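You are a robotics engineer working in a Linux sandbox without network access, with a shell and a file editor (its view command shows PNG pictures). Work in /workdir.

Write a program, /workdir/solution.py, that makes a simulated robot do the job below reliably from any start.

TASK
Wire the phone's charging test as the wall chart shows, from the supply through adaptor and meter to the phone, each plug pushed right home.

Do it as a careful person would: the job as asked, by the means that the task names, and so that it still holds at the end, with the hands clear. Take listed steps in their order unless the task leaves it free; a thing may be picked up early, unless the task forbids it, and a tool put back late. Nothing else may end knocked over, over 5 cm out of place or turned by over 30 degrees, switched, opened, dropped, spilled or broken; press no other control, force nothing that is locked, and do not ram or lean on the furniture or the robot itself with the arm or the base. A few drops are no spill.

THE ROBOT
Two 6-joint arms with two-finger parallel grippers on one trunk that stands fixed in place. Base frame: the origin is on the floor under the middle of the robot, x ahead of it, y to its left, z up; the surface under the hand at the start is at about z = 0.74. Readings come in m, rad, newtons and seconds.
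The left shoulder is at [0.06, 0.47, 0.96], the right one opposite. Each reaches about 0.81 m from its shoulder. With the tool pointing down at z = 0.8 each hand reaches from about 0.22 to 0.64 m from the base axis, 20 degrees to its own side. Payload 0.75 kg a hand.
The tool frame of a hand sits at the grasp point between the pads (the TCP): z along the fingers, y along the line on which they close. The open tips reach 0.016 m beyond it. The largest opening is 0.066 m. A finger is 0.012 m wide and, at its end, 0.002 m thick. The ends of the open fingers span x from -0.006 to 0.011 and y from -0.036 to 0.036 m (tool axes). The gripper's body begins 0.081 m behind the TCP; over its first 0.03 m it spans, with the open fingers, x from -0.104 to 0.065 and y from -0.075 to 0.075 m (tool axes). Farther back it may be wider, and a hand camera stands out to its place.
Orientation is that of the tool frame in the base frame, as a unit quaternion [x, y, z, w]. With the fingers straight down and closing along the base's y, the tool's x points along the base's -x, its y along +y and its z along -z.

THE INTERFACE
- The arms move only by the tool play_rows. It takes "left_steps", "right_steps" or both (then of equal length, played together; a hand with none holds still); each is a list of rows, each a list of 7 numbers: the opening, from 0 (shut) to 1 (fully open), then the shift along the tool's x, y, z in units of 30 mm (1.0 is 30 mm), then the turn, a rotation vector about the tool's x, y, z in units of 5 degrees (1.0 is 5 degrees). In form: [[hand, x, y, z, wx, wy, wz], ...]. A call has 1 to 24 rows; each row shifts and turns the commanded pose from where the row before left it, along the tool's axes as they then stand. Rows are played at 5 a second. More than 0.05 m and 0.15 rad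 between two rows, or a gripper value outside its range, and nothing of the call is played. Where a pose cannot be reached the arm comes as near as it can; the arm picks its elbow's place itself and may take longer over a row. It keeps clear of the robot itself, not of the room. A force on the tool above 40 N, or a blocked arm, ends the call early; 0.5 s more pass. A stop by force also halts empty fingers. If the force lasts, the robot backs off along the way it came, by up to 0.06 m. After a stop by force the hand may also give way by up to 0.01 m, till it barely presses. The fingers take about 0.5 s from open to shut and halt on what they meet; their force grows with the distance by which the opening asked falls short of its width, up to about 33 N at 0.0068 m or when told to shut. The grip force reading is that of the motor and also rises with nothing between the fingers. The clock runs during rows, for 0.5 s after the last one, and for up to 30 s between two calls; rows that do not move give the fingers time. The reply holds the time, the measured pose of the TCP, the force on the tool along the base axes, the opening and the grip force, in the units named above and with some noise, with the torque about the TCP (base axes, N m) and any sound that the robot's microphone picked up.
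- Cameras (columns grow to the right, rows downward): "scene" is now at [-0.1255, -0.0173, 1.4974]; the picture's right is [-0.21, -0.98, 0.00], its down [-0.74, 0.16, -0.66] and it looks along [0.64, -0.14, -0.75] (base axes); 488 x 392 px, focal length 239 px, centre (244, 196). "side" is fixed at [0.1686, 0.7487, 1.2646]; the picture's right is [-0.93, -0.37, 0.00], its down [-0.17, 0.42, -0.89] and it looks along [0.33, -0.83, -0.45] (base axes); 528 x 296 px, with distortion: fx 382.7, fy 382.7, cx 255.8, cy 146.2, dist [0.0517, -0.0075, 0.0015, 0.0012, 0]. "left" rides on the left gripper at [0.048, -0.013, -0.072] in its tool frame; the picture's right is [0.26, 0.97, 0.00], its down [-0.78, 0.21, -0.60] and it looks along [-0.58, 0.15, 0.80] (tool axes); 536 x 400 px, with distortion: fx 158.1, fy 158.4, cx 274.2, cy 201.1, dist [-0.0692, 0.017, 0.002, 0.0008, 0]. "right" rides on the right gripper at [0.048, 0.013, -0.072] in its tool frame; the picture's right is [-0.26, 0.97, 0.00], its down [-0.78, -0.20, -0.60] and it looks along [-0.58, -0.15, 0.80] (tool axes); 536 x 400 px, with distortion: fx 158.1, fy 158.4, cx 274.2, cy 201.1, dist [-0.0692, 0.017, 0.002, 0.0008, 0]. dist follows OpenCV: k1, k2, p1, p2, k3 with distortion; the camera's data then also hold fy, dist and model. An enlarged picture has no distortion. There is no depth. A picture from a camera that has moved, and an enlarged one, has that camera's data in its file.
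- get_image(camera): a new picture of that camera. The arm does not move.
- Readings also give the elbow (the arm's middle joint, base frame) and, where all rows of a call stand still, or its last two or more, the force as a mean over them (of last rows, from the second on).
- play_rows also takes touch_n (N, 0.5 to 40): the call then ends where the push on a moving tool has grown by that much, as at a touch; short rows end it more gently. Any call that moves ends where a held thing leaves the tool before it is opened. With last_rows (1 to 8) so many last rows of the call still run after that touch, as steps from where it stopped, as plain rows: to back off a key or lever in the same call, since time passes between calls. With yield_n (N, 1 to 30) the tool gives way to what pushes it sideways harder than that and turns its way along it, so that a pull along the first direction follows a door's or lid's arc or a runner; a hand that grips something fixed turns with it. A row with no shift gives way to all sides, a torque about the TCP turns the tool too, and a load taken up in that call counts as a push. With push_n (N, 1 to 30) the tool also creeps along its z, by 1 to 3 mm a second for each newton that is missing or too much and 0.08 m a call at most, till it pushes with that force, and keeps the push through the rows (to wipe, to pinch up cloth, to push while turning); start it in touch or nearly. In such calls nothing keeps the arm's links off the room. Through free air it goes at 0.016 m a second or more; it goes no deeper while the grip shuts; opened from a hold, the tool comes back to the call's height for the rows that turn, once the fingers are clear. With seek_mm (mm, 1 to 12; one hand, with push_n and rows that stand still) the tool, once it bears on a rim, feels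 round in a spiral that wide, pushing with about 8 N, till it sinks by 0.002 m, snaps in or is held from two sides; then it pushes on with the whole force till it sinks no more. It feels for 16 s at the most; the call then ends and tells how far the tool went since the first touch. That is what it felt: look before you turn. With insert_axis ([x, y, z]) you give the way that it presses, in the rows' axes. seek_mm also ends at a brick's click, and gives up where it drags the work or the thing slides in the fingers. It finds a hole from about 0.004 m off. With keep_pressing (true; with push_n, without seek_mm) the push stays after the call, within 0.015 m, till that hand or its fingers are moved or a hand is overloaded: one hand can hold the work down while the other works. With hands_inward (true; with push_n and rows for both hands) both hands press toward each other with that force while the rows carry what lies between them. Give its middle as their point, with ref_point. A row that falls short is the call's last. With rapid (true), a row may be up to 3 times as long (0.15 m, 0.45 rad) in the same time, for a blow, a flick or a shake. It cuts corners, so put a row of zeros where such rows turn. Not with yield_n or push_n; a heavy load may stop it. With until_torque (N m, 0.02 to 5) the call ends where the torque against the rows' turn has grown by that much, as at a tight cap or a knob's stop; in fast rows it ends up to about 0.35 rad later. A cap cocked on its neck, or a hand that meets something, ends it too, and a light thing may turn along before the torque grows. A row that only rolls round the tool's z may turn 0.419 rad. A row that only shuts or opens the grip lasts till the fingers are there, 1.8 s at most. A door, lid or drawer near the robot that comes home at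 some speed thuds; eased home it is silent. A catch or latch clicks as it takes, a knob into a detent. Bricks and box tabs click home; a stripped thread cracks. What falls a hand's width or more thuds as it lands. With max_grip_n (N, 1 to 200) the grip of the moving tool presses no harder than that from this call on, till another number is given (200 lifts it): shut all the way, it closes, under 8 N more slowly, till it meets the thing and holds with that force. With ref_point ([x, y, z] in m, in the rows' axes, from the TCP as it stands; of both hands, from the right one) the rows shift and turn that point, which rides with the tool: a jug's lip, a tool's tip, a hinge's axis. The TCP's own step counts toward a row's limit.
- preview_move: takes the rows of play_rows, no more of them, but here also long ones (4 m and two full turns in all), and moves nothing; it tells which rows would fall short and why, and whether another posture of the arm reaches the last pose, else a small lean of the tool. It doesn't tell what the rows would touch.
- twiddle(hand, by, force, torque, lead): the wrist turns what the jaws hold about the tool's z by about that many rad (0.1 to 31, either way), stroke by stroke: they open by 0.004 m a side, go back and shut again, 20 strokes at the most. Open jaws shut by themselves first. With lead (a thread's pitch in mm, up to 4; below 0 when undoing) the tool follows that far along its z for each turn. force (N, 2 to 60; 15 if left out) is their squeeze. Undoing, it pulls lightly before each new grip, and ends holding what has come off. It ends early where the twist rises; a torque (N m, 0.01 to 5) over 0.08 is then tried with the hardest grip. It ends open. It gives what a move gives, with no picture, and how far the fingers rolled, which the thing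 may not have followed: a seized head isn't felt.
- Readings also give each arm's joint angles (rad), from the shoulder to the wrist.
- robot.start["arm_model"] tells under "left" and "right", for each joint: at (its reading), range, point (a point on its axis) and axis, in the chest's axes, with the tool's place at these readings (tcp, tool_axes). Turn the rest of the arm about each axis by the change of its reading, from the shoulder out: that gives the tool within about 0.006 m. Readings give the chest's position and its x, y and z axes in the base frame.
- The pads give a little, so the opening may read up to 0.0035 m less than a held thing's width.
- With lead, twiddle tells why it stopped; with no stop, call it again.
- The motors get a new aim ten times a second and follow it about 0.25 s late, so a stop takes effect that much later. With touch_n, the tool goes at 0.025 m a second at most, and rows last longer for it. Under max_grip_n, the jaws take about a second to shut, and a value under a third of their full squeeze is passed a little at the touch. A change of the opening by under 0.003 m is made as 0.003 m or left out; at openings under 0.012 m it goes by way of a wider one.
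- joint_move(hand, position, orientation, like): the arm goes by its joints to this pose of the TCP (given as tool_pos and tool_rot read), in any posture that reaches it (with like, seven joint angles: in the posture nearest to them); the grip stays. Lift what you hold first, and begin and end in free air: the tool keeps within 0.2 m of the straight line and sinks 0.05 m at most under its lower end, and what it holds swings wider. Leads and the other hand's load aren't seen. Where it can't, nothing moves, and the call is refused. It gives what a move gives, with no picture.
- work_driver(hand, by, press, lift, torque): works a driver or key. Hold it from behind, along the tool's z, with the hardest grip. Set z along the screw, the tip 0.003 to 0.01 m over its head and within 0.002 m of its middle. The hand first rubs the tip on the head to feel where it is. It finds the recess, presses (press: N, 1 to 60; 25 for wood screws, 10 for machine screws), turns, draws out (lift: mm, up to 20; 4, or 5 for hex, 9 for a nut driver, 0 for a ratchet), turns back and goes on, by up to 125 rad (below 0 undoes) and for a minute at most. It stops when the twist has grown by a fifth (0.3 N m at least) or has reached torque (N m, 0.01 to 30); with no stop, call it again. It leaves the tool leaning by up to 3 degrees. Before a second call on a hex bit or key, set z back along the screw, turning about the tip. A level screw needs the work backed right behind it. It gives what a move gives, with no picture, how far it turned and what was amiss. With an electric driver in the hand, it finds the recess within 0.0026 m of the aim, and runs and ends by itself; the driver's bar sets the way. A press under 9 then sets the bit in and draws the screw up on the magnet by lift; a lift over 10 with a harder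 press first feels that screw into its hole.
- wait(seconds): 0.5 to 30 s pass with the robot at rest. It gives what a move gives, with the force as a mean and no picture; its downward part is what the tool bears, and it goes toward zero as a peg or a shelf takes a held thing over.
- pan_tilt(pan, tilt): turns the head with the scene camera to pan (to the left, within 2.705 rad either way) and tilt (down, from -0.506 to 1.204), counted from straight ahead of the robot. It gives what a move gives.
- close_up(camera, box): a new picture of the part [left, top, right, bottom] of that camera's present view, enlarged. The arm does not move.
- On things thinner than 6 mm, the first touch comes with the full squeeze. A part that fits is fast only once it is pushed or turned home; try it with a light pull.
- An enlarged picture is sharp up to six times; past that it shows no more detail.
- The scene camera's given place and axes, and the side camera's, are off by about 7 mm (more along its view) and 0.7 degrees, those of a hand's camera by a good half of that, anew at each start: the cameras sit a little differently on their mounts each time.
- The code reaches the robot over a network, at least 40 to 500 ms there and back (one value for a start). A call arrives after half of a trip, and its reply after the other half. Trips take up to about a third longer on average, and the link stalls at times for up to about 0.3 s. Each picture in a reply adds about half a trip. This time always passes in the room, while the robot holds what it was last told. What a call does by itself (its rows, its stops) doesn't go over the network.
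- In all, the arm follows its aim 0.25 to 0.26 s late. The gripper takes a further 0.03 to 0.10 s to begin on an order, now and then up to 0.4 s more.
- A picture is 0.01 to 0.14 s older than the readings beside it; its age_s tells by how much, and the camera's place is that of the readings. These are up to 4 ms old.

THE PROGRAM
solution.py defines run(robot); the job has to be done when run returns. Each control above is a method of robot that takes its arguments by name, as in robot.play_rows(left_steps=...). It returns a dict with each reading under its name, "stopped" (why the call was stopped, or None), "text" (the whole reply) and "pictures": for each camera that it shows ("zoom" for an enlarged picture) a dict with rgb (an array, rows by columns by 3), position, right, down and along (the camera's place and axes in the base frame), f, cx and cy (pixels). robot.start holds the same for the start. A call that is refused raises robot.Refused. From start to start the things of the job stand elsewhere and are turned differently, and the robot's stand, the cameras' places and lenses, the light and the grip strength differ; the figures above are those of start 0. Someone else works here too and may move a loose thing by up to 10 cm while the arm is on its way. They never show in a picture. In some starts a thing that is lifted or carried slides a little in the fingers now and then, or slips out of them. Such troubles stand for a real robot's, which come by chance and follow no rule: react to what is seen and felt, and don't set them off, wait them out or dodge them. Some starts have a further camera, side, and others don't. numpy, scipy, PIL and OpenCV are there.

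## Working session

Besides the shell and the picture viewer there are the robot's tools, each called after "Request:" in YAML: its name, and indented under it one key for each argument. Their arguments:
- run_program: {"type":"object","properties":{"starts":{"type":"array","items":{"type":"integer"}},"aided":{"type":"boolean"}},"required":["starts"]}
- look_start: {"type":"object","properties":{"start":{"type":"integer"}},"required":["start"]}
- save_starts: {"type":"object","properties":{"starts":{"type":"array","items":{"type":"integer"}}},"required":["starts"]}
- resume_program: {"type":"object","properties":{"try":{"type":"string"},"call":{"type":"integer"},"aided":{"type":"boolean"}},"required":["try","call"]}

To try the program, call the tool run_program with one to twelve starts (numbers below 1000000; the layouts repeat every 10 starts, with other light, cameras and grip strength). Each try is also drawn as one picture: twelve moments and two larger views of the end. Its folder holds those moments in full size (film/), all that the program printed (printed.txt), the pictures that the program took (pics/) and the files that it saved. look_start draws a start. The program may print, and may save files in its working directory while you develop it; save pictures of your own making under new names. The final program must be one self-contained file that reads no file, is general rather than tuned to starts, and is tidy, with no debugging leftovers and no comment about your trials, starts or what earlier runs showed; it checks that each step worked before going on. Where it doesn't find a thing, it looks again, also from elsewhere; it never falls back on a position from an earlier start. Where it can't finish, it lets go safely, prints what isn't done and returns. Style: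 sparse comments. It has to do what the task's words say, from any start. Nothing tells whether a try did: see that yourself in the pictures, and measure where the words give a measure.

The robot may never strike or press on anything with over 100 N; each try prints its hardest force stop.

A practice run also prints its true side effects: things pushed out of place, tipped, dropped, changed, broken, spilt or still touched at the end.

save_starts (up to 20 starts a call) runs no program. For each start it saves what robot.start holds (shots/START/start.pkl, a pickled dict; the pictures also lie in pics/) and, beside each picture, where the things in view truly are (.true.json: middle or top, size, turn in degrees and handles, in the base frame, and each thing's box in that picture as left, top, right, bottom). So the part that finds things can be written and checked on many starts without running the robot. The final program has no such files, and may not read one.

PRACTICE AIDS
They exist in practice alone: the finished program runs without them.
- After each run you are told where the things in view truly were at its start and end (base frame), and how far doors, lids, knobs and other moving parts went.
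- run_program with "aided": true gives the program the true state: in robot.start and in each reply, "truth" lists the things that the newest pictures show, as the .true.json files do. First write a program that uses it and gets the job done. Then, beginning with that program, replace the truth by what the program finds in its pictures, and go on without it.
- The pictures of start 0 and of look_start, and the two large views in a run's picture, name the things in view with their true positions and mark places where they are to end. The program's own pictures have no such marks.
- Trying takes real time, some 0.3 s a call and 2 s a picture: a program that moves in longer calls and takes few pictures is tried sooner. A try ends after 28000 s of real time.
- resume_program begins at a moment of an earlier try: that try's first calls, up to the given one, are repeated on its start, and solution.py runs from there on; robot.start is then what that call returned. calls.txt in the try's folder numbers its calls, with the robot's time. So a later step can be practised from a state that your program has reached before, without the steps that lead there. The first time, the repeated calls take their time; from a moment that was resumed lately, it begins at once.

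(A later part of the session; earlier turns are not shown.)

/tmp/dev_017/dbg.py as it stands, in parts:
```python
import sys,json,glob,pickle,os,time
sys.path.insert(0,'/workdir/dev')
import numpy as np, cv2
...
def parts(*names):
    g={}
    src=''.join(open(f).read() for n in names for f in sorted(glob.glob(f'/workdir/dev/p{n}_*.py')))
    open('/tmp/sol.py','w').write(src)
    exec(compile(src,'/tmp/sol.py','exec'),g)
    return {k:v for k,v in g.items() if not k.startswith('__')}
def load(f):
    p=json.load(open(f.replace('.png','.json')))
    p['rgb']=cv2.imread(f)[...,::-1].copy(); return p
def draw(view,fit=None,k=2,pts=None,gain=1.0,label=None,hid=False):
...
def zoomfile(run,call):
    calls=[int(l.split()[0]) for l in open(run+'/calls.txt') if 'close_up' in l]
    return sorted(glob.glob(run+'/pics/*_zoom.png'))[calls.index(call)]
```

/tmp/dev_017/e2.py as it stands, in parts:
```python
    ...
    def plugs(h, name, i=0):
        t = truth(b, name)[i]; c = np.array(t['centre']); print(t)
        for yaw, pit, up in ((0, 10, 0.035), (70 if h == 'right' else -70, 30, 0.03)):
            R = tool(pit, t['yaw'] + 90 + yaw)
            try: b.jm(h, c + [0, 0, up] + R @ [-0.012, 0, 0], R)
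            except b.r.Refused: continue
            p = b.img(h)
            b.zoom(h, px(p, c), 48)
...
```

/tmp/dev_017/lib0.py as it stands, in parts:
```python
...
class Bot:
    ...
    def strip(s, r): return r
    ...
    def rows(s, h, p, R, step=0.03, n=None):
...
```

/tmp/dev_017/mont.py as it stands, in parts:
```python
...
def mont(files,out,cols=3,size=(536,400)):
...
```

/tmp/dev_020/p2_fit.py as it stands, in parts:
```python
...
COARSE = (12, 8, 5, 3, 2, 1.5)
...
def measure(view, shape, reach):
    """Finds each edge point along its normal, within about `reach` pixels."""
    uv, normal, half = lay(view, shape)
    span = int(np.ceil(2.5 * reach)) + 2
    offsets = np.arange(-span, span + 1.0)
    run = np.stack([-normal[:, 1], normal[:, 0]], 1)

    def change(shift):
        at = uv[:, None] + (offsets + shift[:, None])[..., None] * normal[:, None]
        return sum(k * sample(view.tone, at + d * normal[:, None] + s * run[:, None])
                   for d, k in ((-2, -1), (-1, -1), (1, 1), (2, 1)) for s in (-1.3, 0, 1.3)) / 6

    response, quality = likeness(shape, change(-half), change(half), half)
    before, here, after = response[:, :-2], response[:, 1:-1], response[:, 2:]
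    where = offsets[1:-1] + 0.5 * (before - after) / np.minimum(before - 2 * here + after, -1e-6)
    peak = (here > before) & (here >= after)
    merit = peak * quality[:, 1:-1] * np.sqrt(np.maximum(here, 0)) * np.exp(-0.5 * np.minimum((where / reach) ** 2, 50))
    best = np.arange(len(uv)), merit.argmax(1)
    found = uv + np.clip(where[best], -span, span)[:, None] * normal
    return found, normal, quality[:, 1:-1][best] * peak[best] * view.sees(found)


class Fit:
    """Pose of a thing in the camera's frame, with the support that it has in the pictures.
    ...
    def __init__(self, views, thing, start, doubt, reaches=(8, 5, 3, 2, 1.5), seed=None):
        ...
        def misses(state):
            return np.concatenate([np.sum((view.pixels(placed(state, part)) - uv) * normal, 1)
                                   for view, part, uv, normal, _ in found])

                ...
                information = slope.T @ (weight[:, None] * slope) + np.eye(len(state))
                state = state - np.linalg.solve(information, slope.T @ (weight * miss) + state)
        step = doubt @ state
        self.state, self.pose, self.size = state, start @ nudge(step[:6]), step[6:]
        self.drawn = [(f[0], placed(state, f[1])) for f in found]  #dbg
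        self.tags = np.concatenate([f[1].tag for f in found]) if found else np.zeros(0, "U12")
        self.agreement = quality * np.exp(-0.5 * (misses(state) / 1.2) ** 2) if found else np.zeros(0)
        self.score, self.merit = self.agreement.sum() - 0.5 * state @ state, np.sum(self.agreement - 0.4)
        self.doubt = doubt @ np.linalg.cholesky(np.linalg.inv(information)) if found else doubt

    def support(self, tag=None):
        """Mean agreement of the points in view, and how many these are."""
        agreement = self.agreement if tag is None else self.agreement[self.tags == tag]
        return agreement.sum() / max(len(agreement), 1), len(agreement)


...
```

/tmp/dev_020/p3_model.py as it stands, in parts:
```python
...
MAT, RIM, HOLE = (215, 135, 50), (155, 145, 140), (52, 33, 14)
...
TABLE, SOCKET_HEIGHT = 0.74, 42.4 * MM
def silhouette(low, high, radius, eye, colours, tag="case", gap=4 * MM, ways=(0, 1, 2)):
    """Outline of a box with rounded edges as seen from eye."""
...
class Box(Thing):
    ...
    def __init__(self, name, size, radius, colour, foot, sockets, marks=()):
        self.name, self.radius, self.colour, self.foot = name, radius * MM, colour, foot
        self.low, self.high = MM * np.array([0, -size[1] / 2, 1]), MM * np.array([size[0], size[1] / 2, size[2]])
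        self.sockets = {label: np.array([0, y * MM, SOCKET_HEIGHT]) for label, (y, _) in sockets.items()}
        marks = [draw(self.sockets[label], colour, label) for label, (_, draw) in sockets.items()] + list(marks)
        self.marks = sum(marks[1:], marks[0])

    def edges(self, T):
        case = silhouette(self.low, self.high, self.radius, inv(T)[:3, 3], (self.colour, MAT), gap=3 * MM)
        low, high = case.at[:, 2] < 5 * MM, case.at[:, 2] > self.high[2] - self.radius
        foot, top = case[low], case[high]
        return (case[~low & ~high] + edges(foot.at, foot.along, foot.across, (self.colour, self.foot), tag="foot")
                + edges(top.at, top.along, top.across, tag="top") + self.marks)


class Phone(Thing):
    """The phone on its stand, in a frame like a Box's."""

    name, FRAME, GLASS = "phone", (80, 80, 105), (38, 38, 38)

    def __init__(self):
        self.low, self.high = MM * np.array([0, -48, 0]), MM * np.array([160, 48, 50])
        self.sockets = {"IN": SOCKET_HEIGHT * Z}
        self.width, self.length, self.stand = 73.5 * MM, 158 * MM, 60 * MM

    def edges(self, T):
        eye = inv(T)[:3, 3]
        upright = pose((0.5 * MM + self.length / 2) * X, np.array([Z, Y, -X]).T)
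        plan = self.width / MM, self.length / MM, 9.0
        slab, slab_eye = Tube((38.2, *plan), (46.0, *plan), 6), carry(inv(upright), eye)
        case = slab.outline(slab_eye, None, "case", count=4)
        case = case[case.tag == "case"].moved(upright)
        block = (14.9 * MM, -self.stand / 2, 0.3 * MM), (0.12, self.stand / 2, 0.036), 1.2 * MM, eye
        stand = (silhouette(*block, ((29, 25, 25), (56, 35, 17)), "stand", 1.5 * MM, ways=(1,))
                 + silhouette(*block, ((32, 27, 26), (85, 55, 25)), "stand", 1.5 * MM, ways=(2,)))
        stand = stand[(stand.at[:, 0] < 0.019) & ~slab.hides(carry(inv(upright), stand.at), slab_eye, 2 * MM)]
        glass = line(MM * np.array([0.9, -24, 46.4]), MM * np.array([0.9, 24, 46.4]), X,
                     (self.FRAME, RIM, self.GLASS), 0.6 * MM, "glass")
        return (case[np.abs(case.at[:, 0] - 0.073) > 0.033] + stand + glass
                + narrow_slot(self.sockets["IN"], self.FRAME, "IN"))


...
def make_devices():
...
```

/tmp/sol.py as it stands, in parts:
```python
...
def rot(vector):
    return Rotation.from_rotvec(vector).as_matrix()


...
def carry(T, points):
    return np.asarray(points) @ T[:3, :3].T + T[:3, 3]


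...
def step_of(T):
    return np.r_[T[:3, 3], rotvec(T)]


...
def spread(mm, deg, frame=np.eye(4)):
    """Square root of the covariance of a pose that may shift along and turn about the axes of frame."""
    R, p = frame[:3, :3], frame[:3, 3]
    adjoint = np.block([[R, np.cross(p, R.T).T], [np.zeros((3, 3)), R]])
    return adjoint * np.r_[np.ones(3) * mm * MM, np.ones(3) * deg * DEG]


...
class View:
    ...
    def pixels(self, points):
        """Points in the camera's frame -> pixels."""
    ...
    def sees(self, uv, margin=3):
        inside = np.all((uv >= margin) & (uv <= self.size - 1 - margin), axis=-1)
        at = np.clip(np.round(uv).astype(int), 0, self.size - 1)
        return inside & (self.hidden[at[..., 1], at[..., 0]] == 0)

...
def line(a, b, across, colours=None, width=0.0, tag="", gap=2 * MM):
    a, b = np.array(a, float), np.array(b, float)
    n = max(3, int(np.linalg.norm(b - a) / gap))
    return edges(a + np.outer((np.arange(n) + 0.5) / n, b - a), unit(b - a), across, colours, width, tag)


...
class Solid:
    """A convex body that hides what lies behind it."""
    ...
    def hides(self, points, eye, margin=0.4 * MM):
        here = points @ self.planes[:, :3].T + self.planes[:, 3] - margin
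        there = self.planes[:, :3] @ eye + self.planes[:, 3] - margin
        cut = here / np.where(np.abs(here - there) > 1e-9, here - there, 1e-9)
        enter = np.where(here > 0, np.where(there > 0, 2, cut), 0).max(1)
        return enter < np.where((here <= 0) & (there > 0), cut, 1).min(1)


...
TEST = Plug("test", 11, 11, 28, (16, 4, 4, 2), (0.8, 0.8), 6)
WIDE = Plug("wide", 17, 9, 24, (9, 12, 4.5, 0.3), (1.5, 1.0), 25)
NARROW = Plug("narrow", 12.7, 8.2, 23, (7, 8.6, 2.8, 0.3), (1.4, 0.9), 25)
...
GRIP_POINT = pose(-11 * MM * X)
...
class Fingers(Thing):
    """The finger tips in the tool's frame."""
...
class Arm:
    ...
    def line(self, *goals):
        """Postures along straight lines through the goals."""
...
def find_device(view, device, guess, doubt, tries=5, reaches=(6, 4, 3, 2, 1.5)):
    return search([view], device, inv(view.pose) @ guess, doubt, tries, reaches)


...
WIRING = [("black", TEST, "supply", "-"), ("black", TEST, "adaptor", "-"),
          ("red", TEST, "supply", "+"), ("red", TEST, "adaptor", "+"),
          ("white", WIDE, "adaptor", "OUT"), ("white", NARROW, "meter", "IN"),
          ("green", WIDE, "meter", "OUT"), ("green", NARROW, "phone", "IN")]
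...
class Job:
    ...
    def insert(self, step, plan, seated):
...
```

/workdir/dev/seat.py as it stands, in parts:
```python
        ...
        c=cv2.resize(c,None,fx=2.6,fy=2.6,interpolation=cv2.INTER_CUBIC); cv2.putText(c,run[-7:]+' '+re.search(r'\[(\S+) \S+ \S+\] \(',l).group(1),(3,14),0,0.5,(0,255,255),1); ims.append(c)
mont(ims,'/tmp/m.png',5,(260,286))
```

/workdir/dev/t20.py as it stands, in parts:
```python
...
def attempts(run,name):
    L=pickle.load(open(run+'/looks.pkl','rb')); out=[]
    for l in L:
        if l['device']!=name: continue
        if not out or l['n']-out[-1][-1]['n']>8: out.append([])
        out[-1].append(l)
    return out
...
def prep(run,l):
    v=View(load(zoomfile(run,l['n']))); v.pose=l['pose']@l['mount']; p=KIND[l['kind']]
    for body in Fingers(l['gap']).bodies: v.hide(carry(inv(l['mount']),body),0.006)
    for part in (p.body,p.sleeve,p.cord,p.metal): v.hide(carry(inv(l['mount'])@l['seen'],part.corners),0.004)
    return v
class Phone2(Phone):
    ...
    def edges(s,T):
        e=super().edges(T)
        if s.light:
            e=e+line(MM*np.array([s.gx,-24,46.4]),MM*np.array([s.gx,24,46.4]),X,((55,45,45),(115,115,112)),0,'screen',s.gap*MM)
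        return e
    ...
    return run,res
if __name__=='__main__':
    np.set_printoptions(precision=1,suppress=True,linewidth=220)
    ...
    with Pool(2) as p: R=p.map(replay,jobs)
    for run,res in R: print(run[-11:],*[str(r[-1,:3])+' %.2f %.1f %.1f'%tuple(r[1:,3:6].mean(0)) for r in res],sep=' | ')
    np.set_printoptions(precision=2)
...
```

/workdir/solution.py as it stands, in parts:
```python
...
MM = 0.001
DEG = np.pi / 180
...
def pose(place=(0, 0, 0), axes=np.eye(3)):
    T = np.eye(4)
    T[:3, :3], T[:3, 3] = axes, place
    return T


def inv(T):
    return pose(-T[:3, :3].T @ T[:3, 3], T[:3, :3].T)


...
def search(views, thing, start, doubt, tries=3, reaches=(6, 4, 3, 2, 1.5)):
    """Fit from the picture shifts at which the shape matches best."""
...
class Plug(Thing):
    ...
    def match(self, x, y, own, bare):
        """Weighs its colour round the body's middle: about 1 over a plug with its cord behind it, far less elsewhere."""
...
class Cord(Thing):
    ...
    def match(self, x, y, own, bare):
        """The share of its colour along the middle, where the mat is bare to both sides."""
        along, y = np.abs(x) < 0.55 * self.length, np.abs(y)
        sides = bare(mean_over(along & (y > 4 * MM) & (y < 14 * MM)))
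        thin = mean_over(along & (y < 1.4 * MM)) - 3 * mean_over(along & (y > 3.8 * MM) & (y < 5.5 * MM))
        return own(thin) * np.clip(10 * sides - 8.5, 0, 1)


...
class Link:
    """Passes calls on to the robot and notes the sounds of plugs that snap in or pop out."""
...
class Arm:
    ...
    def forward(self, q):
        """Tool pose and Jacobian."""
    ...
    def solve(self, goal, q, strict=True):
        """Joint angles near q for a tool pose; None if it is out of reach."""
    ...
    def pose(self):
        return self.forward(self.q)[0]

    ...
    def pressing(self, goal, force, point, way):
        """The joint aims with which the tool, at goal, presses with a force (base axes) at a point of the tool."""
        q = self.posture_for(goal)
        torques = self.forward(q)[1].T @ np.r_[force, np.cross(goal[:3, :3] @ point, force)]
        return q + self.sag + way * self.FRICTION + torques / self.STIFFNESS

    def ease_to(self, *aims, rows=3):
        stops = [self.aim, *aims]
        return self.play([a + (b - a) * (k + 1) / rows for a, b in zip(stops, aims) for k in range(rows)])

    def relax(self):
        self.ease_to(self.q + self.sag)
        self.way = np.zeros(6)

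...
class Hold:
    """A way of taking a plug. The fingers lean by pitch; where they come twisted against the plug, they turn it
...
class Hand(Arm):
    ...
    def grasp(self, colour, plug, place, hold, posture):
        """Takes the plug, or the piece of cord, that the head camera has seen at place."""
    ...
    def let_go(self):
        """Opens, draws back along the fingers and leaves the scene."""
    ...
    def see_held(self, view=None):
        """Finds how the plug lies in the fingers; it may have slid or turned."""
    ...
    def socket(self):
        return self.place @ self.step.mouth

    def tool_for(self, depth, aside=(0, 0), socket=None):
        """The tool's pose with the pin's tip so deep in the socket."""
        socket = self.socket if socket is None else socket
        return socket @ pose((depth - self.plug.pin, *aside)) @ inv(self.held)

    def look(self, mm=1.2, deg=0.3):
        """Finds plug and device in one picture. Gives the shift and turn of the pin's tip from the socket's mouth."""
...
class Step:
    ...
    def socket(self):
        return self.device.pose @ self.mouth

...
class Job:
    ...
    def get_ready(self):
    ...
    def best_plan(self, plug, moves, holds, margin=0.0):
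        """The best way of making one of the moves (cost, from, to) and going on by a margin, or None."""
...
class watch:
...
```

```bash
cd /workdir; cp solution.py /tmp/sol_020.py; cat > /tmp/x3.py <<'E'


def run(robot):
    import pickle
    robot = watch(robot)
    robot.start = pickle.load(open('/workdir/shots/16/start.pkl', 'rb'))
    job = Job(Link(robot))
    job.get_ready()
    for s in job.steps[:5]:
        s.done = True
    for k, forces in ((4, (-2, -4, 0, 6, 12, 16)), (3, (-2, -4, -6, -8, -10, -13, -16, -20)), (2, (4, 8, 12, 16))):
        step = job.steps[k]
        step.done = False
        seated = job.seated(step)
        print(step, 'before', (inv(step.socket) @ seated)[:3, 3] / MM)
        holds = [Hold(abs(pitch - 40) / 40, pitch) for pitch in range(25, 55, 5)]
        plan = job.best_plan(step.plug, [(0, seated, step.socket)], holds, 0.012)
        hand = plan.hand
        hand.grasp(step.colour, step.plug, plan.lying, plan.hold, plan.first)
        hand.see_held()
        hand.step, hand.place = step, hand.pose @ hand.held @ pose(2 * MM * X) @ inv(step.mouth)
        off = hand.look(4, 1.5)
        print('held', off[:3] / MM, off[3:] / DEG, hand.force)
        axis = hand.socket[:3, 0]
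        way = np.sign(np.linalg.solve(hand.forward(hand.q)[1], np.r_[axis, 0, 0, 0]))
        for n in forces:
            hand.ease_to(hand.pressing(hand.tool_for(off[0]), n * axis, hand.held[:3, 3], way * np.sign(n)))
            off = hand.look()
            print(n, off[:3] / MM, off[3:] / DEG, hand.force, job.robot.snapped, job.robot.popped)
            if job.robot.popped:
                job.robot.popped = False
                break
        hand.relax()
        off = hand.look()
        print('relaxed', off[:3] / MM, off[3:] / DEG, hand.force)
        hand.let_go()
        seated = job.seated(step)
        print(step, 'after', None if seated is None else (inv(step.socket) @ seated)[:3, 3] / MM)
        step.done = True
E
cat /tmp/sol_020.py /tmp/x3.py > solution.py
```

```text
(no output)
```

Request:
resume_program:
  try: "021_start16"
  call: 345

```text
start 16: the program crashed; ended at 647 s after 63 calls; force stops 0; side effects: ts red b is still touched; picture: runs/022_start16/film.png
truly, at the start (base frame, m): black lead middle [0.28, 0.224, 0.743]; black test plug middle [0.354, 0.321, 0.745], turned -56.0 degrees; black test plug middle [0.399, 0.254, 0.745], turned -56.0 degrees; red lead middle [0.292, 0.093, 0.743]; red test plug middle [0.363, 0.191, 0.745], turned -54.0 degrees; red test plug middle [0.41, 0.126, 0.745], turned -58.0 degrees; white lead middle [0.296, -0.015, 0.742]; white wide plug middle [0.377, 0.062, 0.744], turned -63.0 degrees; white narrow plug middle [0.415, 0.005, 0.744], turned -67.0 degrees; green lead middle [0.255, -0.158, 0.742]; green wide plug middle [0.372, -0.182, 0.744], turned -122.0 degrees; green narrow plug middle [0.329, -0.25, 0.744], turned -122.0 degrees; purple lens cloth middle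 [0.493, 0.54, 0.754], its own corners [[0.519, 0.574, 0.741], [0.48, 0.654, 0.741], [0.355, 0.55, 0.757], [0.472, 0.489, 0.741]], 44% lying open; pink polishing cloth middle [0.289, 0.606, 0.758], its own corners [[0.293, 0.526, 0.741], [0.229, 0.62, 0.741], [0.258, 0.717, 0.752], [0.335, 0.553, 0.741]], 38% lying open
truly, at the end (base frame, m): black lead middle [0.382, 0.264, 0.763]; black test plug middle [0.468, 0.18, 0.782], turned -90.0 degrees; black test plug middle [0.469, 0.343, 0.782], turned -90.0 degrees; red lead middle [0.359, 0.214, 0.762]; red test plug middle [0.468, 0.293, 0.782], turned -90.0 degrees; red test plug middle [0.468, 0.133, 0.782], turned -92.0 degrees; white lead middle [0.335, 0.051, 0.752]; white wide plug middle [0.468, 0.078, 0.782], turned -90.0 degrees; white narrow plug middle [0.417, 0.006, 0.744], turned -84.0 degrees; green lead middle [0.255, -0.158, 0.742]; green wide plug middle [0.372, -0.182, 0.744], turned -122.0 degrees; green narrow plug middle [0.329, -0.25, 0.744], turned -122.0 degrees; purple lens cloth middle [0.493, 0.54, 0.754], its own corners [[0.519, 0.574, 0.741], [0.48, 0.654, 0.741], [0.355, 0.55, 0.757], [0.472, 0.489, 0.741]], 44% lying open
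white wide plug into adaptor OUT before [-2.1  -0.38  0.39]
held [7.71 0.2  0.15] [-1.04 -1.6  -2.21] [ 0.8  1.5 -0.5]
-2 [7.44 0.55 0.52] [-1.43  6.03  0.06] [ 2.5  5.3 -6.5] False False
-4 [6.51 0.61 0.41] [-1.45  7.98  0.93] [ 5.8 -2.  -3.8] False False
0 [6.4  0.57 0.89] [-0.81  0.83  0.13] [ 0.4  0.  -0.1] False False
6 [7.93 0.25 0.75] [-0.2  -0.03 -0.01] [-11.1   8.7   5.7] False False
12 [8.54 0.17 0.75] [-0.11 -0.22 -0.03] [-17.    7.1   3.6] False False
16 [8.58 0.14 0.72] [ 0.12 -0.28  0.06] [-24.9  14.6   6.1] False False
relaxed [8.49 0.14 0.69] [ 0.07 -0.23  0.32] [ 0.8 -3.6  0.1]
white wide plug into adaptor OUT after [-0.16 -0.41  0.18]
red test plug into adaptor + before [-1.16 -0.06 -0.03]
Traceback (most recent call last):
  File "solution.py", line 1672, in run
    off = hand.look(4, 1.5)
  File "solution.py", line 1121, in look
    raise Setback("the %s is not seen from the hand" % device.name)
<run_path>.Setback: the adaptor is not seen from the hand
```

```bash
cd /workdir; cp /tmp/sol_020.py solution.py; python3 - <<'E'
import re,glob,pickle,numpy as np
np.set_printoptions(precision=1,suppress=True,linewidth=200)
for run in ('021_start16','021_start23','020_start19','021_start18'):
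    M={m['n']:m for m in pickle.load(open('/workdir/runs/%s/moves.pkl'%run,'rb'))}
    offs=[];name=''
    for l in open('/workdir/runs/%s/log.txt'%run):
        n=int(l[1:l.index(']')])
        if '=====' in l: name=l.split('=====')[1].strip(); offs=[]
        m=re.match(r'\[(\d+)\] OFF \[(.*?)\] \[(.*?)\]',l)
        if m: offs.append((n,m.group(2),m.group(3)))
        if ' seated ' in l and offs and name!='check' and 'test' in name:
            k=offs[-1][0]; a,b,c=M[k-1],M[k+1],M[k+2]
            print(run[-7:],name[:22].ljust(22),'pre',offs[-2][1].split()[0],'end',offs[-1][1],'| relax',1000*(b['tool_pos']-a['tool_pos']),'open',1000*(c['tool_pos']-b['tool_pos']),'F',a['wrist_force'],b['wrist_force'],'scene',re.search(r'\[(\S+) \S+ \S+\] \(',l).group(1))
E
```

```text
start16 black test supply -    pre 14.5 end 17.5 1.8 -0.1 | relax [ 0.1 -0.3  0. ] open [-0.1  2.2 -0.3] F [-20.6   1.7  -4.3] [-0.6 -0.5 -2.4] scene 0.627
start16 black test adaptor -   pre 12.0 end 17.0 -0.3 -0.5 | relax [ 0.2 -0.4  0. ] open [-0.1  0.4 -0.1] F [-13.6   2.   -2.2] [ 1.5 -4.1 -0.7] scene -1.37
start16 red test supply +      pre 11.2 end 14.3 -0.1 0.6 | relax [-0.2 -0.4  0.1] open [-0.2 -0.5  0. ] F [-24.9   4.5   6.9] [-2.1 -0.3  0.2] scene -1.10
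start16 red test adaptor +     pre 14.1 end 16.2 -0.1 -0.2 | relax [-0.1 -0.4  0.5] open [-0.1  0.2 -0.1] F [-20.3   5.4  -0.5] [ 1.8 -1.6 -2.4] scene -1.37
start23 black test supply -    pre 11.7 end 17.1 -0.1 0.1 | relax [ 0.  -0.3  0. ] open [0.1 0.  0.2] F [-18.6   1.6   3.2] [-0.5  1.6 -1.1] scene 0.337
start23 black test adaptor -   pre 13.1 end 17.3 0.3 -0.4 | relax [-0.3 -0.3  0.1] open [-0.5 -0.6  0.1] F [-18.6   3.2   4.2] [-2.3  1.6  0.6] scene -0.480
start23 red test supply +      pre 12.2 end 16.1 -0.1 0.2 | relax [ 0.  -0.3  0. ] open [0.  1.4 0.1] F [-15.7   1.9   1.6] [-1.  -0.9 -1.5] scene 1.26
start23 red test adaptor +     pre 13.2 end 16.8 0.5 -0.3 | relax [-0.3 -0.3  0.3] open [ 0.7 -0.1  0.3] F [-24.5   8.4   2. ] [-4.6  5.7 -1.6] scene 1.15
start19 black test supply -    pre 12.6 end 16.4 0.1 0.5 | relax [ 0.   0.  -0.1] open [ 0.  -0.4  0.2] F [-20.4   1.1   0. ] [ 4.1 -1.9 -3.5] scene 1.23
start19 black test adaptor -   pre 12.7 end 17.3 0.5 -0.5 | relax [-0.1 -0.2  0.1] open [0.8 0.1 0.7] F [-18.7   3.   -0.2] [ 1.9 -1.  -1.5] scene 1.64
start19 red test supply +      pre 14.1 end 18.1 -0.4 -0.1 | relax [-0.1 -0.2 -0.1] open [ 0.1 -0.1  0.2] F [-23.3   1.5   2.3] [-0.1  0.6 -1. ] scene 1.32
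start19 red test adaptor +     pre 12.5 end 16.5 0.6 -0.1 | relax [-0.1 -0.2  0. ] open [-0.3  0.2 -0.2] F [-19.7   4.8   2. ] [-1.1 -0.9 -0.5] scene 1.76
start18 black test supply -    pre 12.5 end 17.4 0.3 0.1 | relax [0.1 0.  0. ] open [ 1.3 -0.2  1.2] F [-18.3   5.    2.8] [-1.   1.2 -1.5] scene 1.25
start18 black test adaptor -   pre 13.6 end 18.2 0.2 -0.7 | relax [0.  0.2 0. ] open [0.  0.1 0. ] F [-23.9  11.8   0.6] [ 4.7 -6.4 -2. ] scene -0.079
start18 red test supply +      pre 17.2 end 20.9 -0.3 -1.2 | relax [0.3 0.2 0. ] open [-0.3  0.1 -0.3] F [-10.3  -2.6  -4.3] [-1.6  2.3 -0.8] scene 1.45
start18 red test adaptor +     pre 13.7 end 17.5 -0.1 -0.5 | relax [-0.3 -0.4  0.3] open [ 0.  -0.1  0.2] F [-10.3   6.    3.5] [-6.  -8.   1.9] scene 0.678
```

```bash
cd /workdir; python3 - <<'E'
import re
def sub(f,a,b,n=1):
    s=open(f).read(); assert s.count(a)>=1,(f,a); open(f,'w').write(s.replace(a,b) if n==0 else s.replace(a,b,n))
f='dev/p2_fit.py'
sub(f,'''    return found, normal, quality[:, 1:-1][best] * peak[best] * view.sees(found)
''','''    return found, normal, quality[:, 1:-1][best] * peak[best] * view.sees(found), here[best]
''')
sub(f,"for view, part, uv, normal, _ in found])","for view, part, uv, normal, _, _ in found])")
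sub(f,'''        self.doubt = doubt @ np.linalg.cholesky(np.linalg.inv(information)) if found else doubt
''','''        self.clarity = self.agreement @ np.tanh(np.concatenate([f[5] for f in found]) / 0.3) - 0.5 * state @ state if found else 0
''')
E
grep -n "\.doubt" dev/p[1-7]*.py; cat > dev/t21.py <<'E'
import sys,re; sys.path.insert(0,'/workdir/dev')
from dbg import *
G=parts(1,2,3,4,5,6,7); globals().update(G)
from multiprocessing import Pool
KIND=dict(test=TEST,wide=WIDE,narrow=NARROW)
def attempts(run):
    out=[]
    for l in pickle.load(open(run+'/looks.pkl','rb')):
        if not out or l['n']-out[-1][-1]['n']>8: out.append([])
        out[-1].append(l)
    return out
def alts(view,plug,fit,doubt):
    rear=pose(-plug.length*X)
    return [fit]+[Fit([view],plug,fit.pose@rear@pose(axes=rot(p*DEG*Y))@inv(rear),doubt,(3,2,1.2)) for p in (-8,-4,0,4,8)]
def one(a):
    run,att=a; out=[]
    for l in att[:2]+att[3:4]+att[-1:]:
        v=View(load(zoomfile(run,l['n']))); plug=KIND[l['kind']]; mount=l['mount']
        fingers=[Solid(b) for b in Fingers(l['gap']).bodies[:2]]
        plug.screen=lambda P: np.any([b.hides(carry(mount,P),mount[:3,3]) for b in fingers],0)
        doubt=spread((0.7,0.2,0.4),(0.5,2,0.5),GRIP_POINT)
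        f0=Fit([v],plug,inv(mount)@l['seen'],doubt,(1.5,1.2,1.2))
        F=alts(v,plug,f0,spread((1,0.4,1),(1,3,1.5),GRIP_POINT)); b=max(F,key=lambda f:f.clarity)
        d=carry(inv(f0.pose)@b.pose,plug.pin*X)/MM-plug.pin*X/MM
        far=[f.clarity for f in F if np.linalg.norm(carry(inv(b.pose)@f.pose,plug.pin*X)-plug.pin*X)>1.2*MM]
        im=None
        if np.linalg.norm(d)>1:
            u=v.pixels(carry(f0.pose,-0.012*X)).astype(int); ims=[draw(v,f,2,gain=1.5)[max(0,2*u[1]-170):2*u[1]+150,max(0,2*u[0]-130):2*u[0]+130] for f in (f0,b)]
            im=np.hstack(ims); cv2.putText(im,'%s %d %.1f'%(run[-7:],l['n'],b.clarity-f0.clarity),(3,14),0,0.5,(0,255,255),1)
        out.append((run[-7:],l['n'],l['colour'],d,b.clarity-f0.clarity,b.clarity-max(far+[0]),im))
    return out
if __name__=='__main__':
    np.set_printoptions(precision=1,suppress=True,linewidth=220)
    jobs=[(r,a) for r in sorted(sum([glob.glob(x) for x in sys.argv[1:]],[])) for a in attempts(r)]
    with Pool(2) as p: R=sum(p.map(one,jobs),[])
    print(len(R),'margin pct',np.percentile([r[5] for r in R],[0,2,5,25,50]),'move pct',np.percentile([np.linalg.norm(r[3]) for r in R],[50,90,95,100]))
    for r in R:
        if r[6] is not None: print(*r[:4],'%.1f %.1f'%r[4:6])
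    mont([r[6] for r in R if r[6] is not None][:15],'/tmp/m.png',3,(440,270))
E
time python3 dev/t21.py 'runs/02[01]_*'
```

```text
339 margin pct [0.  0.3 0.9 3.7 6.8] move pct [0.1 0.8 2.1 4.3]
start14 80 black [-0.7 -0.4  2.3] 2.7 2.4
start14 193 white [-0.2 -0.8  1.1] 4.7 4.6
start14 304 green [-0.3  0.7  1.5] 4.0 4.0
start14 311 green [-0.8  0.2  1.4] 2.0 0.4
start15 283 green [-0.5  0.3  2. ] 2.0 1.0
start15 324 green [-0.5  0.9  2.3] 7.2 6.7
start15 328 green [-1.   0.2  1.9] 7.8 0.9
start17 94 black [-0.5 -1.   3.3] 3.3 3.0
start17 160 red [-0.5 -0.9  1.9] 6.1 5.1
start17 164 red [-0.5 -0.8  1.9] 4.9 4.1
start17 172 red [-0.6 -1.7  3.9] 4.0 2.7
start17 321 green [-0.4  0.1  1.6] 1.0 1.0
start17 325 green [-0.5  0.3  1.9] 1.0 0.7
start19 32 black [-0.1 -0.5  2. ] 2.5 2.5
start19 308 green [-0.7  0.5  2.3] 1.3 1.3
start19 316 green [-1.1  0.2  1.8] 8.0 6.8
start16 42 black [ 0.5 -0.  -2.3] 6.1 5.2
start16 45 black [ 0.4  0.4 -2.9] 5.9 4.6
start16 135 black [ 0.3  1.1 -3.1] 5.0 4.6
start16 439 green [-0.4  0.5  0.9] 4.2 1.4
start16 443 green [-0.2  0.6  1.8] 2.4 2.3
start16 471 green [-0.3 -0.4 -1.7] 4.7 4.2
start16 505 green [-1.1  1.   2.6] 5.1 4.0
start20 349 black [-0.7 -0.4  2.5] 2.2 1.3
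start21 32 black [ 0.  -0.8  1.7] 1.4 1.4
start21 396 green [-0.8  0.1  2.3] 1.7 0.2
start22 133 red [-0.   0.4 -2.2] 1.3 1.3
start22 290 white [-0.8 -0.8  2. ] 2.3 1.0
start23 162 red [-0.3 -0.5  2.3] 0.1 0.1
start23 463 green [ 0.3 -0.4 -1.5] 0.6 0.0
real	0m27.351s
user	0m50.660s
sys	0m0.642s
```

View /tmp/m.png

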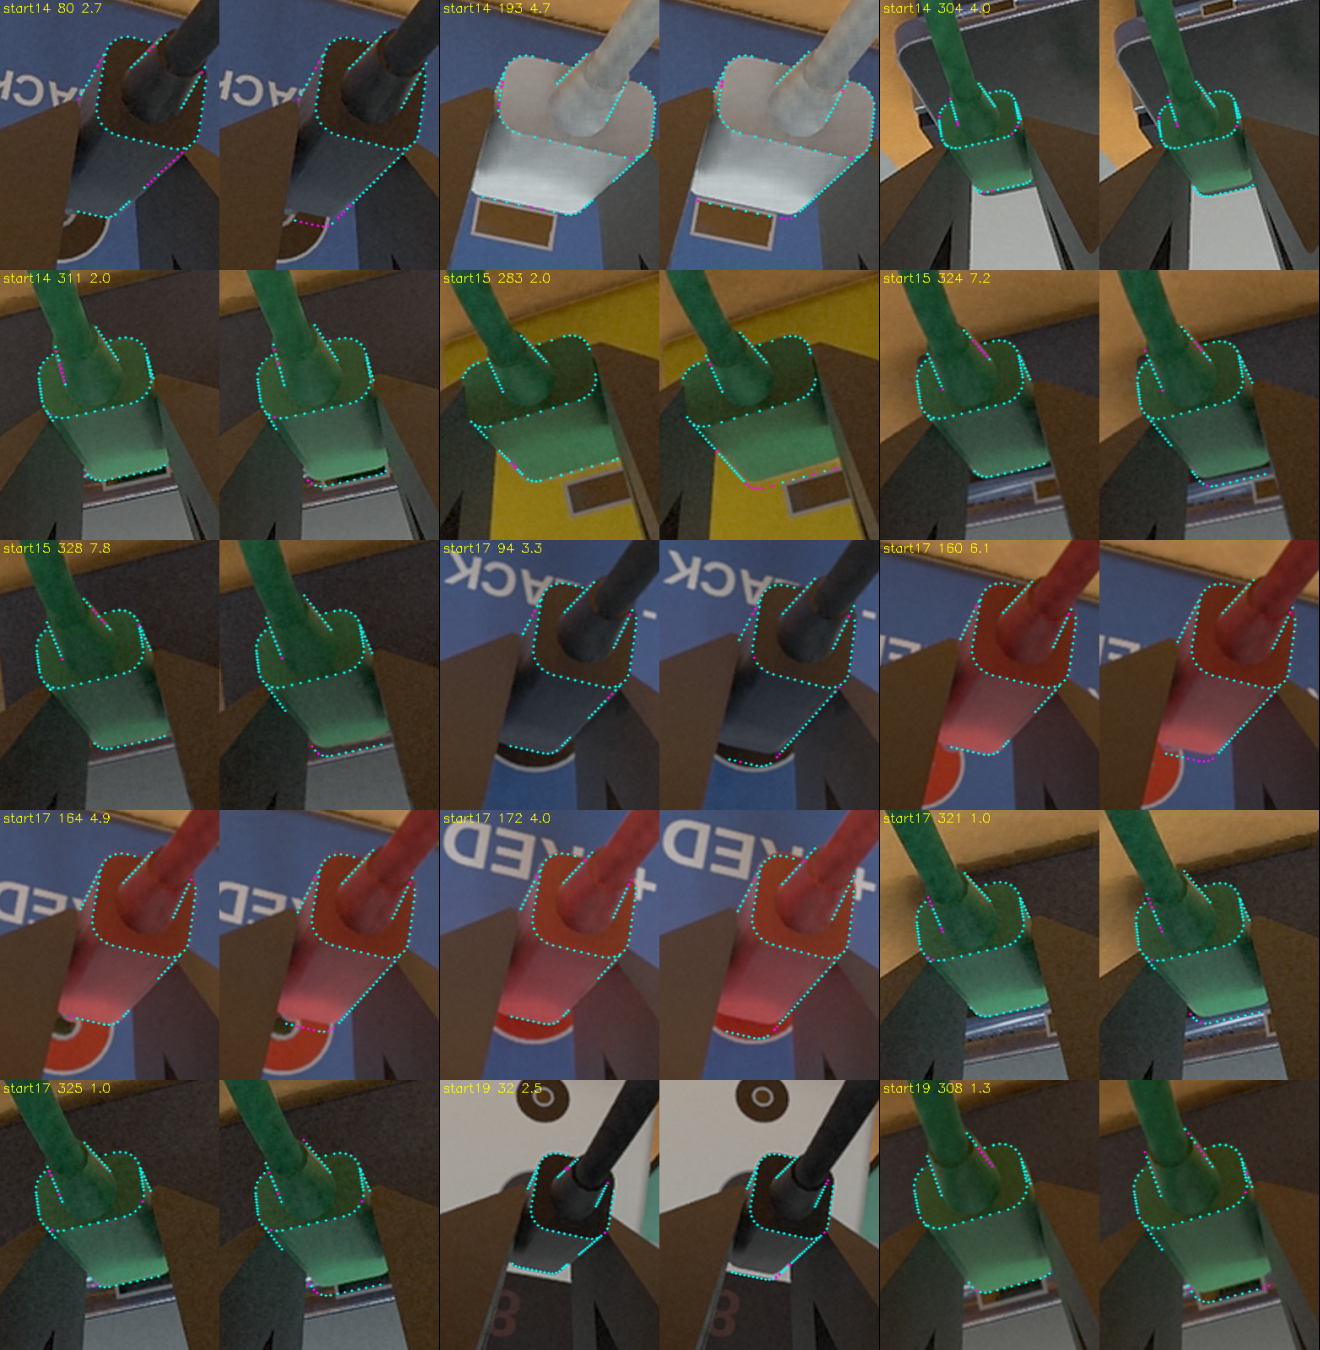

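```bash
cd /workdir; cp /tmp/dev_020/p2_fit.py dev/p2_fit.py; sed -i '/self.doubt = doubt @ np.linalg.cholesky/d' dev/p2_fit.py; cat > dev/t22.py <<'E'
import sys,re; sys.path.insert(0,'/workdir/dev')
from dbg import *
G=parts(1,2,3,4,5,6,7); globals().update(G)
from multiprocessing import Pool
KIND=dict(test=TEST,wide=WIDE,narrow=NARROW)
def attempts(run):
    out=[]
    for l in pickle.load(open(run+'/looks.pkl','rb')):
        if not out or l['n']-out[-1][-1]['n']>8: out.append([])
        out[-1].append(l)
    return out
def one(a):
    run,att=a; l=att[0]; pitch=None
    for t in open(run+'/log.txt'):
        n=int(t[1:t.index(']')])
        if n>=l['n']: break
        m=re.search(r'plan \w+ (\d+)/',t)
        if m: pitch=int(m.group(1))
        if ' held ' in t: first=n
    v=View(load(zoomfile(run,first))); plug=KIND[l['kind']]; mount=l['mount']
    fingers=[Solid(b) for b in Fingers(l['gap']).bodies[:2]]
    plug.screen=lambda P: np.any([b.hides(carry(mount,P),mount[:3,3]) for b in fingers],0)
    start=inv(mount)@Hold(0,pitch).held; doubt=spread((3,0.5,2),(1.5,7,2),GRIP_POINT)
    f0=search([v],plug,start,doubt,5,COARSE)
    F=[f0,search([v],plug,start,doubt,2,COARSE[2:]),search([v],plug,start,doubt,2,COARSE[3:])]
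    b=max(F,key=lambda f:f.support()[0])
    ref=inv(mount)@att[min(2,len(att)-1)]['seen']
    e=[carry(inv(ref)@f.pose,plug.pin*X)/MM-plug.pin*X/MM for f in (f0,b)]
    im=None
    if np.linalg.norm(e[0]-e[1])>0.8:
        u=v.pixels(carry(f0.pose,-0.012*X)).astype(int); ims=[draw(v,f,2,gain=1.5)[max(0,2*u[1]-200):2*u[1]+180,max(0,2*u[0]-150):2*u[0]+150] for f in (f0,b)]
        im=np.hstack(ims); cv2.putText(im,'%s %d %.2f %.2f'%(run[-7:],first,f0.support()[0],b.support()[0]),(3,14),0,0.5,(0,255,255),1)
    return run[-7:],first,l['colour'],e[0],e[1],im
if __name__=='__main__':
    np.set_printoptions(precision=1,suppress=True,linewidth=220)
    jobs=[(r,a) for r in sorted(sum([glob.glob(x) for x in sys.argv[1:]],[])) for a in attempts(r)]
    with Pool(2) as p: R=p.map(one,jobs)
    print(len(R),[np.percentile([np.linalg.norm(r[k]) for r in R],[50,90,100]) for k in (3,4)])
    for r in R:
        if r[5] is not None: print(*r[:5])
    mont([r[5] for r in R if r[5] is not None][:12],'/tmp/m.png',3,(440,280))
E
time python3 dev/t22.py 'runs/02[01]_*'
```

```text
85 [array([0.5, 1.4, 7.2]), array([0.5, 1.4, 7.2])]
start17 236 white [ 1.3 -0.9  3.2] [ 2.4 -0.2 -0.2]
real	0m17.881s
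user	0m33.297s
sys	0m0.675s
```

View /tmp/m.png

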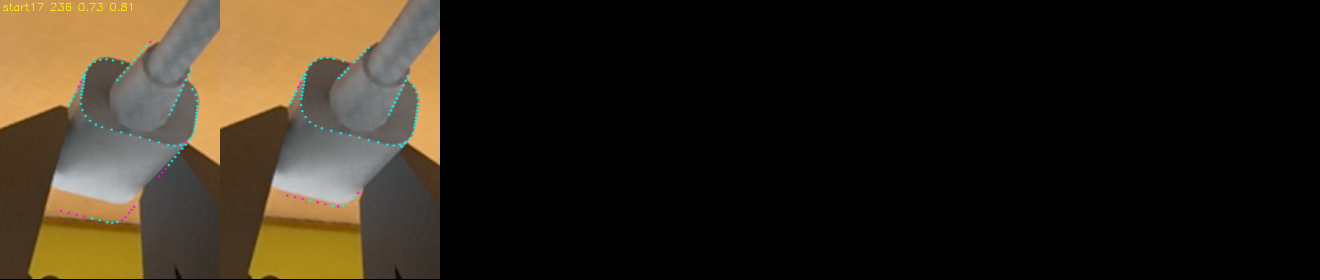

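```bash
cd /workdir; cat > /tmp/ed.py <<'E'
def sub(f,a,b):
    f='/workdir/dev/'+f; s=open(f).read(); assert s.count(a)==1,(f,s.count(a),a); open(f,'w').write(s.replace(a,b))
E
python3 - <<'E'
exec(open('/tmp/ed.py').read())
f='p3_model.py'
sub(f,'''        self.name, self.radius, self.colour, self.foot = name, radius * MM, colour, foot
''','''        self.name, self.radius, self.colour, self.foot, self.plugs = name, radius * MM, colour, foot, {}
''')
sub(f,'''        case = silhouette(self.low, self.high, self.radius, inv(T)[:3, 3], (self.colour, MAT), gap=3 * MM)
''','''        eye = inv(T)[:3, 3]
        case = silhouette(self.low, self.high, self.radius, eye, (self.colour, MAT), gap=3 * MM)
''')
sub(f,'''        return (case[~low & ~high] + edges(foot.at, foot.along, foot.across, (self.colour, self.foot), tag="foot")
                + edges(top.at, top.along, top.across, tag="top") + self.marks)
''','''        whole = (case[~low & ~high] + edges(foot.at, foot.along, foot.across, (self.colour, self.foot), tag="foot")
                 + edges(top.at, top.along, top.across, tag="top") + self.marks)
        for label, plug in self.plugs.items():
            whole = whole[~plug.body.hides(whole.at - self.sockets[label], eye - self.sockets[label], MM)]
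        return whole
''')
sub(f,'''        self.sockets = {"IN": SOCKET_HEIGHT * Z}
        self.width, self.length, self.stand = 73.5 * MM, 158 * MM, 60 * MM
''','''        self.sockets, self.plugs = {"IN": SOCKET_HEIGHT * Z}, {}
        self.width, self.length, self.stand = 73.5 * MM, 158 * MM, 59.5 * MM
''')
sub(f,'''        glass = line(MM * np.array([0.9, -24, 46.4]), MM * np.array([0.9, 24, 46.4]), X,
                     (self.FRAME, RIM, self.GLASS), 0.6 * MM, "glass")
''','''        ends = MM * np.array([[0.8, -24, 46.4], [0.8, 24, 46.4]])
        glass = (line(*ends, X, (self.FRAME, RIM, self.GLASS), 0.6 * MM, "glass")
                 + line(*ends, X, self.MIRRORING, tag="glass", gap=1.3 * MM))
''')
sub(f,'''    name, FRAME, GLASS = "phone", (80, 80, 105), (38, 38, 38)
''','''    name, FRAME, GLASS, MIRRORING = "phone", (80, 80, 105), (38, 38, 38), ((55, 45, 45), (115, 115, 112))
''')
E
cat > dev/t23.py <<'E'
import sys; sys.path.insert(0,'/workdir/dev')
from t20 import *
def attempts(run):
    out=[]
    for l in pickle.load(open(run+'/looks.pkl','rb')):
        if not out or l['n']-out[-1][-1]['n']>8: out.append([])
        out[-1].append(l)
    return out
def replay(a):
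    run,att=a; dev={d.name:d for d in make_devices()}[att[0]['device']]; label=att[0]['label']
    for _,plug,name,lab in WIRING:
        if name==dev.name and lab==label: break
        if name==dev.name: dev.plugs[lab]=plug
    place=att[0]['place']; mouth=pose(dev.sockets[label]); rows=[]; sw=[]
    for k,l in enumerate(att[:14]):
        v=prep(run,l)
        mm,deg=(6,3) if k==0 else (4,1.5) if k==1 else (1.2,0.5) if k<4 else (1.2,0.3)
        fit=find_device(v,dev,place,spread(mm,deg,mouth),3,COARSE[1:])
        if fit.support()[0]<0.6:
            w=find_device(v,dev,place,spread(7,1.5,mouth),8,COARSE)
            if w.merit>fit.merit+3: sw.append((l['n'],'%.2f>%.2f %.0f'%(fit.support()[0],w.support()[0],w.merit-fit.merit),step_of(inv(fit.pose@mouth)@w.pose@mouth)[:3]/MM))
            if w.merit>fit.merit+6: fit=w
        place=v.pose@fit.pose
        off=step_of(inv(place@mouth)@l['pose']@l['held']@pose(KIND[l['kind']].pin*X))
        rows.append(np.r_[off[:3]/MM,fit.support()[0]])
    return run[-7:],dev.name+label,np.array(rows),sw,att[-1]['snapped'] and len(att)<=14
if __name__=='__main__':
    np.set_printoptions(precision=1,suppress=True,linewidth=220)
    jobs=[(r,a) for r in sorted(sum([glob.glob(x) for x in sys.argv[1:]],[])) for a in attempts(r)]
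    with Pool(2) as p: R=p.map(replay,jobs)
    for r in R:
        if r[3]: print(r[0],r[1],*r[3])
    np.set_printoptions(precision=2)
    for k in dict.fromkeys(r[1] for r in R):
        A=np.array([r[2][-1,:3] for r in R if r[1]==k and r[4]]); S=np.concatenate([r[2][:,3] for r in R if r[1]==k])
        print(k.ljust(11),A.mean(0),A.std(0),'x range %.1f %.1f'%(A[:,0].min(),A[:,0].max()),'support',np.percentile(S,[0,5,50]))
E
time python3 dev/t23.py 'runs/02[01]_*'
```

```text
start14 adaptor+ (160, '0.55>0.60 4', array([-1.8, -0.7,  1.6])) (168, '0.57>0.75 11', array([-0.3,  0.4,  0.4]))
start15 adaptorOUT (209, '0.58>0.67 4', array([ 0.6, -0.5,  0.4]))
start15 meterIN (246, '0.60>0.69 9', array([-0.2, -0.1, -0.1]))
start15 meterOUT (285, '0.54>0.60 3', array([ 0.1, -0. , -0. ]))
start17 supply+ (121, '0.48>0.58 7', array([0.7, 0.1, 0. ])) (127, '0.59>0.64 4', array([0.3, 0.2, 0.4]))
start19 supply+ (114, '0.59>0.70 7', array([ 0., -0.,  0.]))
start18 supply+ (123, '0.53>0.70 13', array([ 3.6, -0.3, -0.6]))
start20 supply- (39, '0.32>0.83 26', array([ 0.5, -9.6,  0.2]))
start20 adaptorOUT (527, '0.50>0.65 8', array([-5.6,  2.1,  1.5]))
supply-     [16.99  0.25  0.24] [0.42 0.56 0.19] x range 16.4 17.6 support [0.31 0.74 0.81]
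adaptor-    [17.46  0.13 -0.35] [0.38 0.25 0.3 ] x range 17.0 18.3 support [0.54 0.61 0.82]
supply+     [16.06  0.11  0.48] [0.7  0.3  0.38] x range 14.3 16.9 support [0.58 0.61 0.75]
adaptor+    [13.57 -0.17  0.12] [9.18 1.21 0.91] x range -12.4 17.4 support [0.55 0.64 0.76]
adaptorOUT  [ 8.8  -0.02  0.54] [0.51 0.27 0.27] x range 8.0 9.6 support [0.57 0.62 0.74]
meterIN     [ 7.62 -0.12  0.1 ] [0.47 0.27 0.34] x range 6.7 8.4 support [0.59 0.63 0.73]
meterOUT    [10.59 -0.28 -0.13] [0.77 0.32 0.32] x range 9.1 11.9 support [0.54 0.58 0.69]
phoneIN     [7.71 0.01 0.35] [0.61 0.27 0.4 ] x range 6.8 8.5 support [0.58 0.62 0.73]
real	0m56.337s
user	1m46.362s
sys	0m2.136s
```

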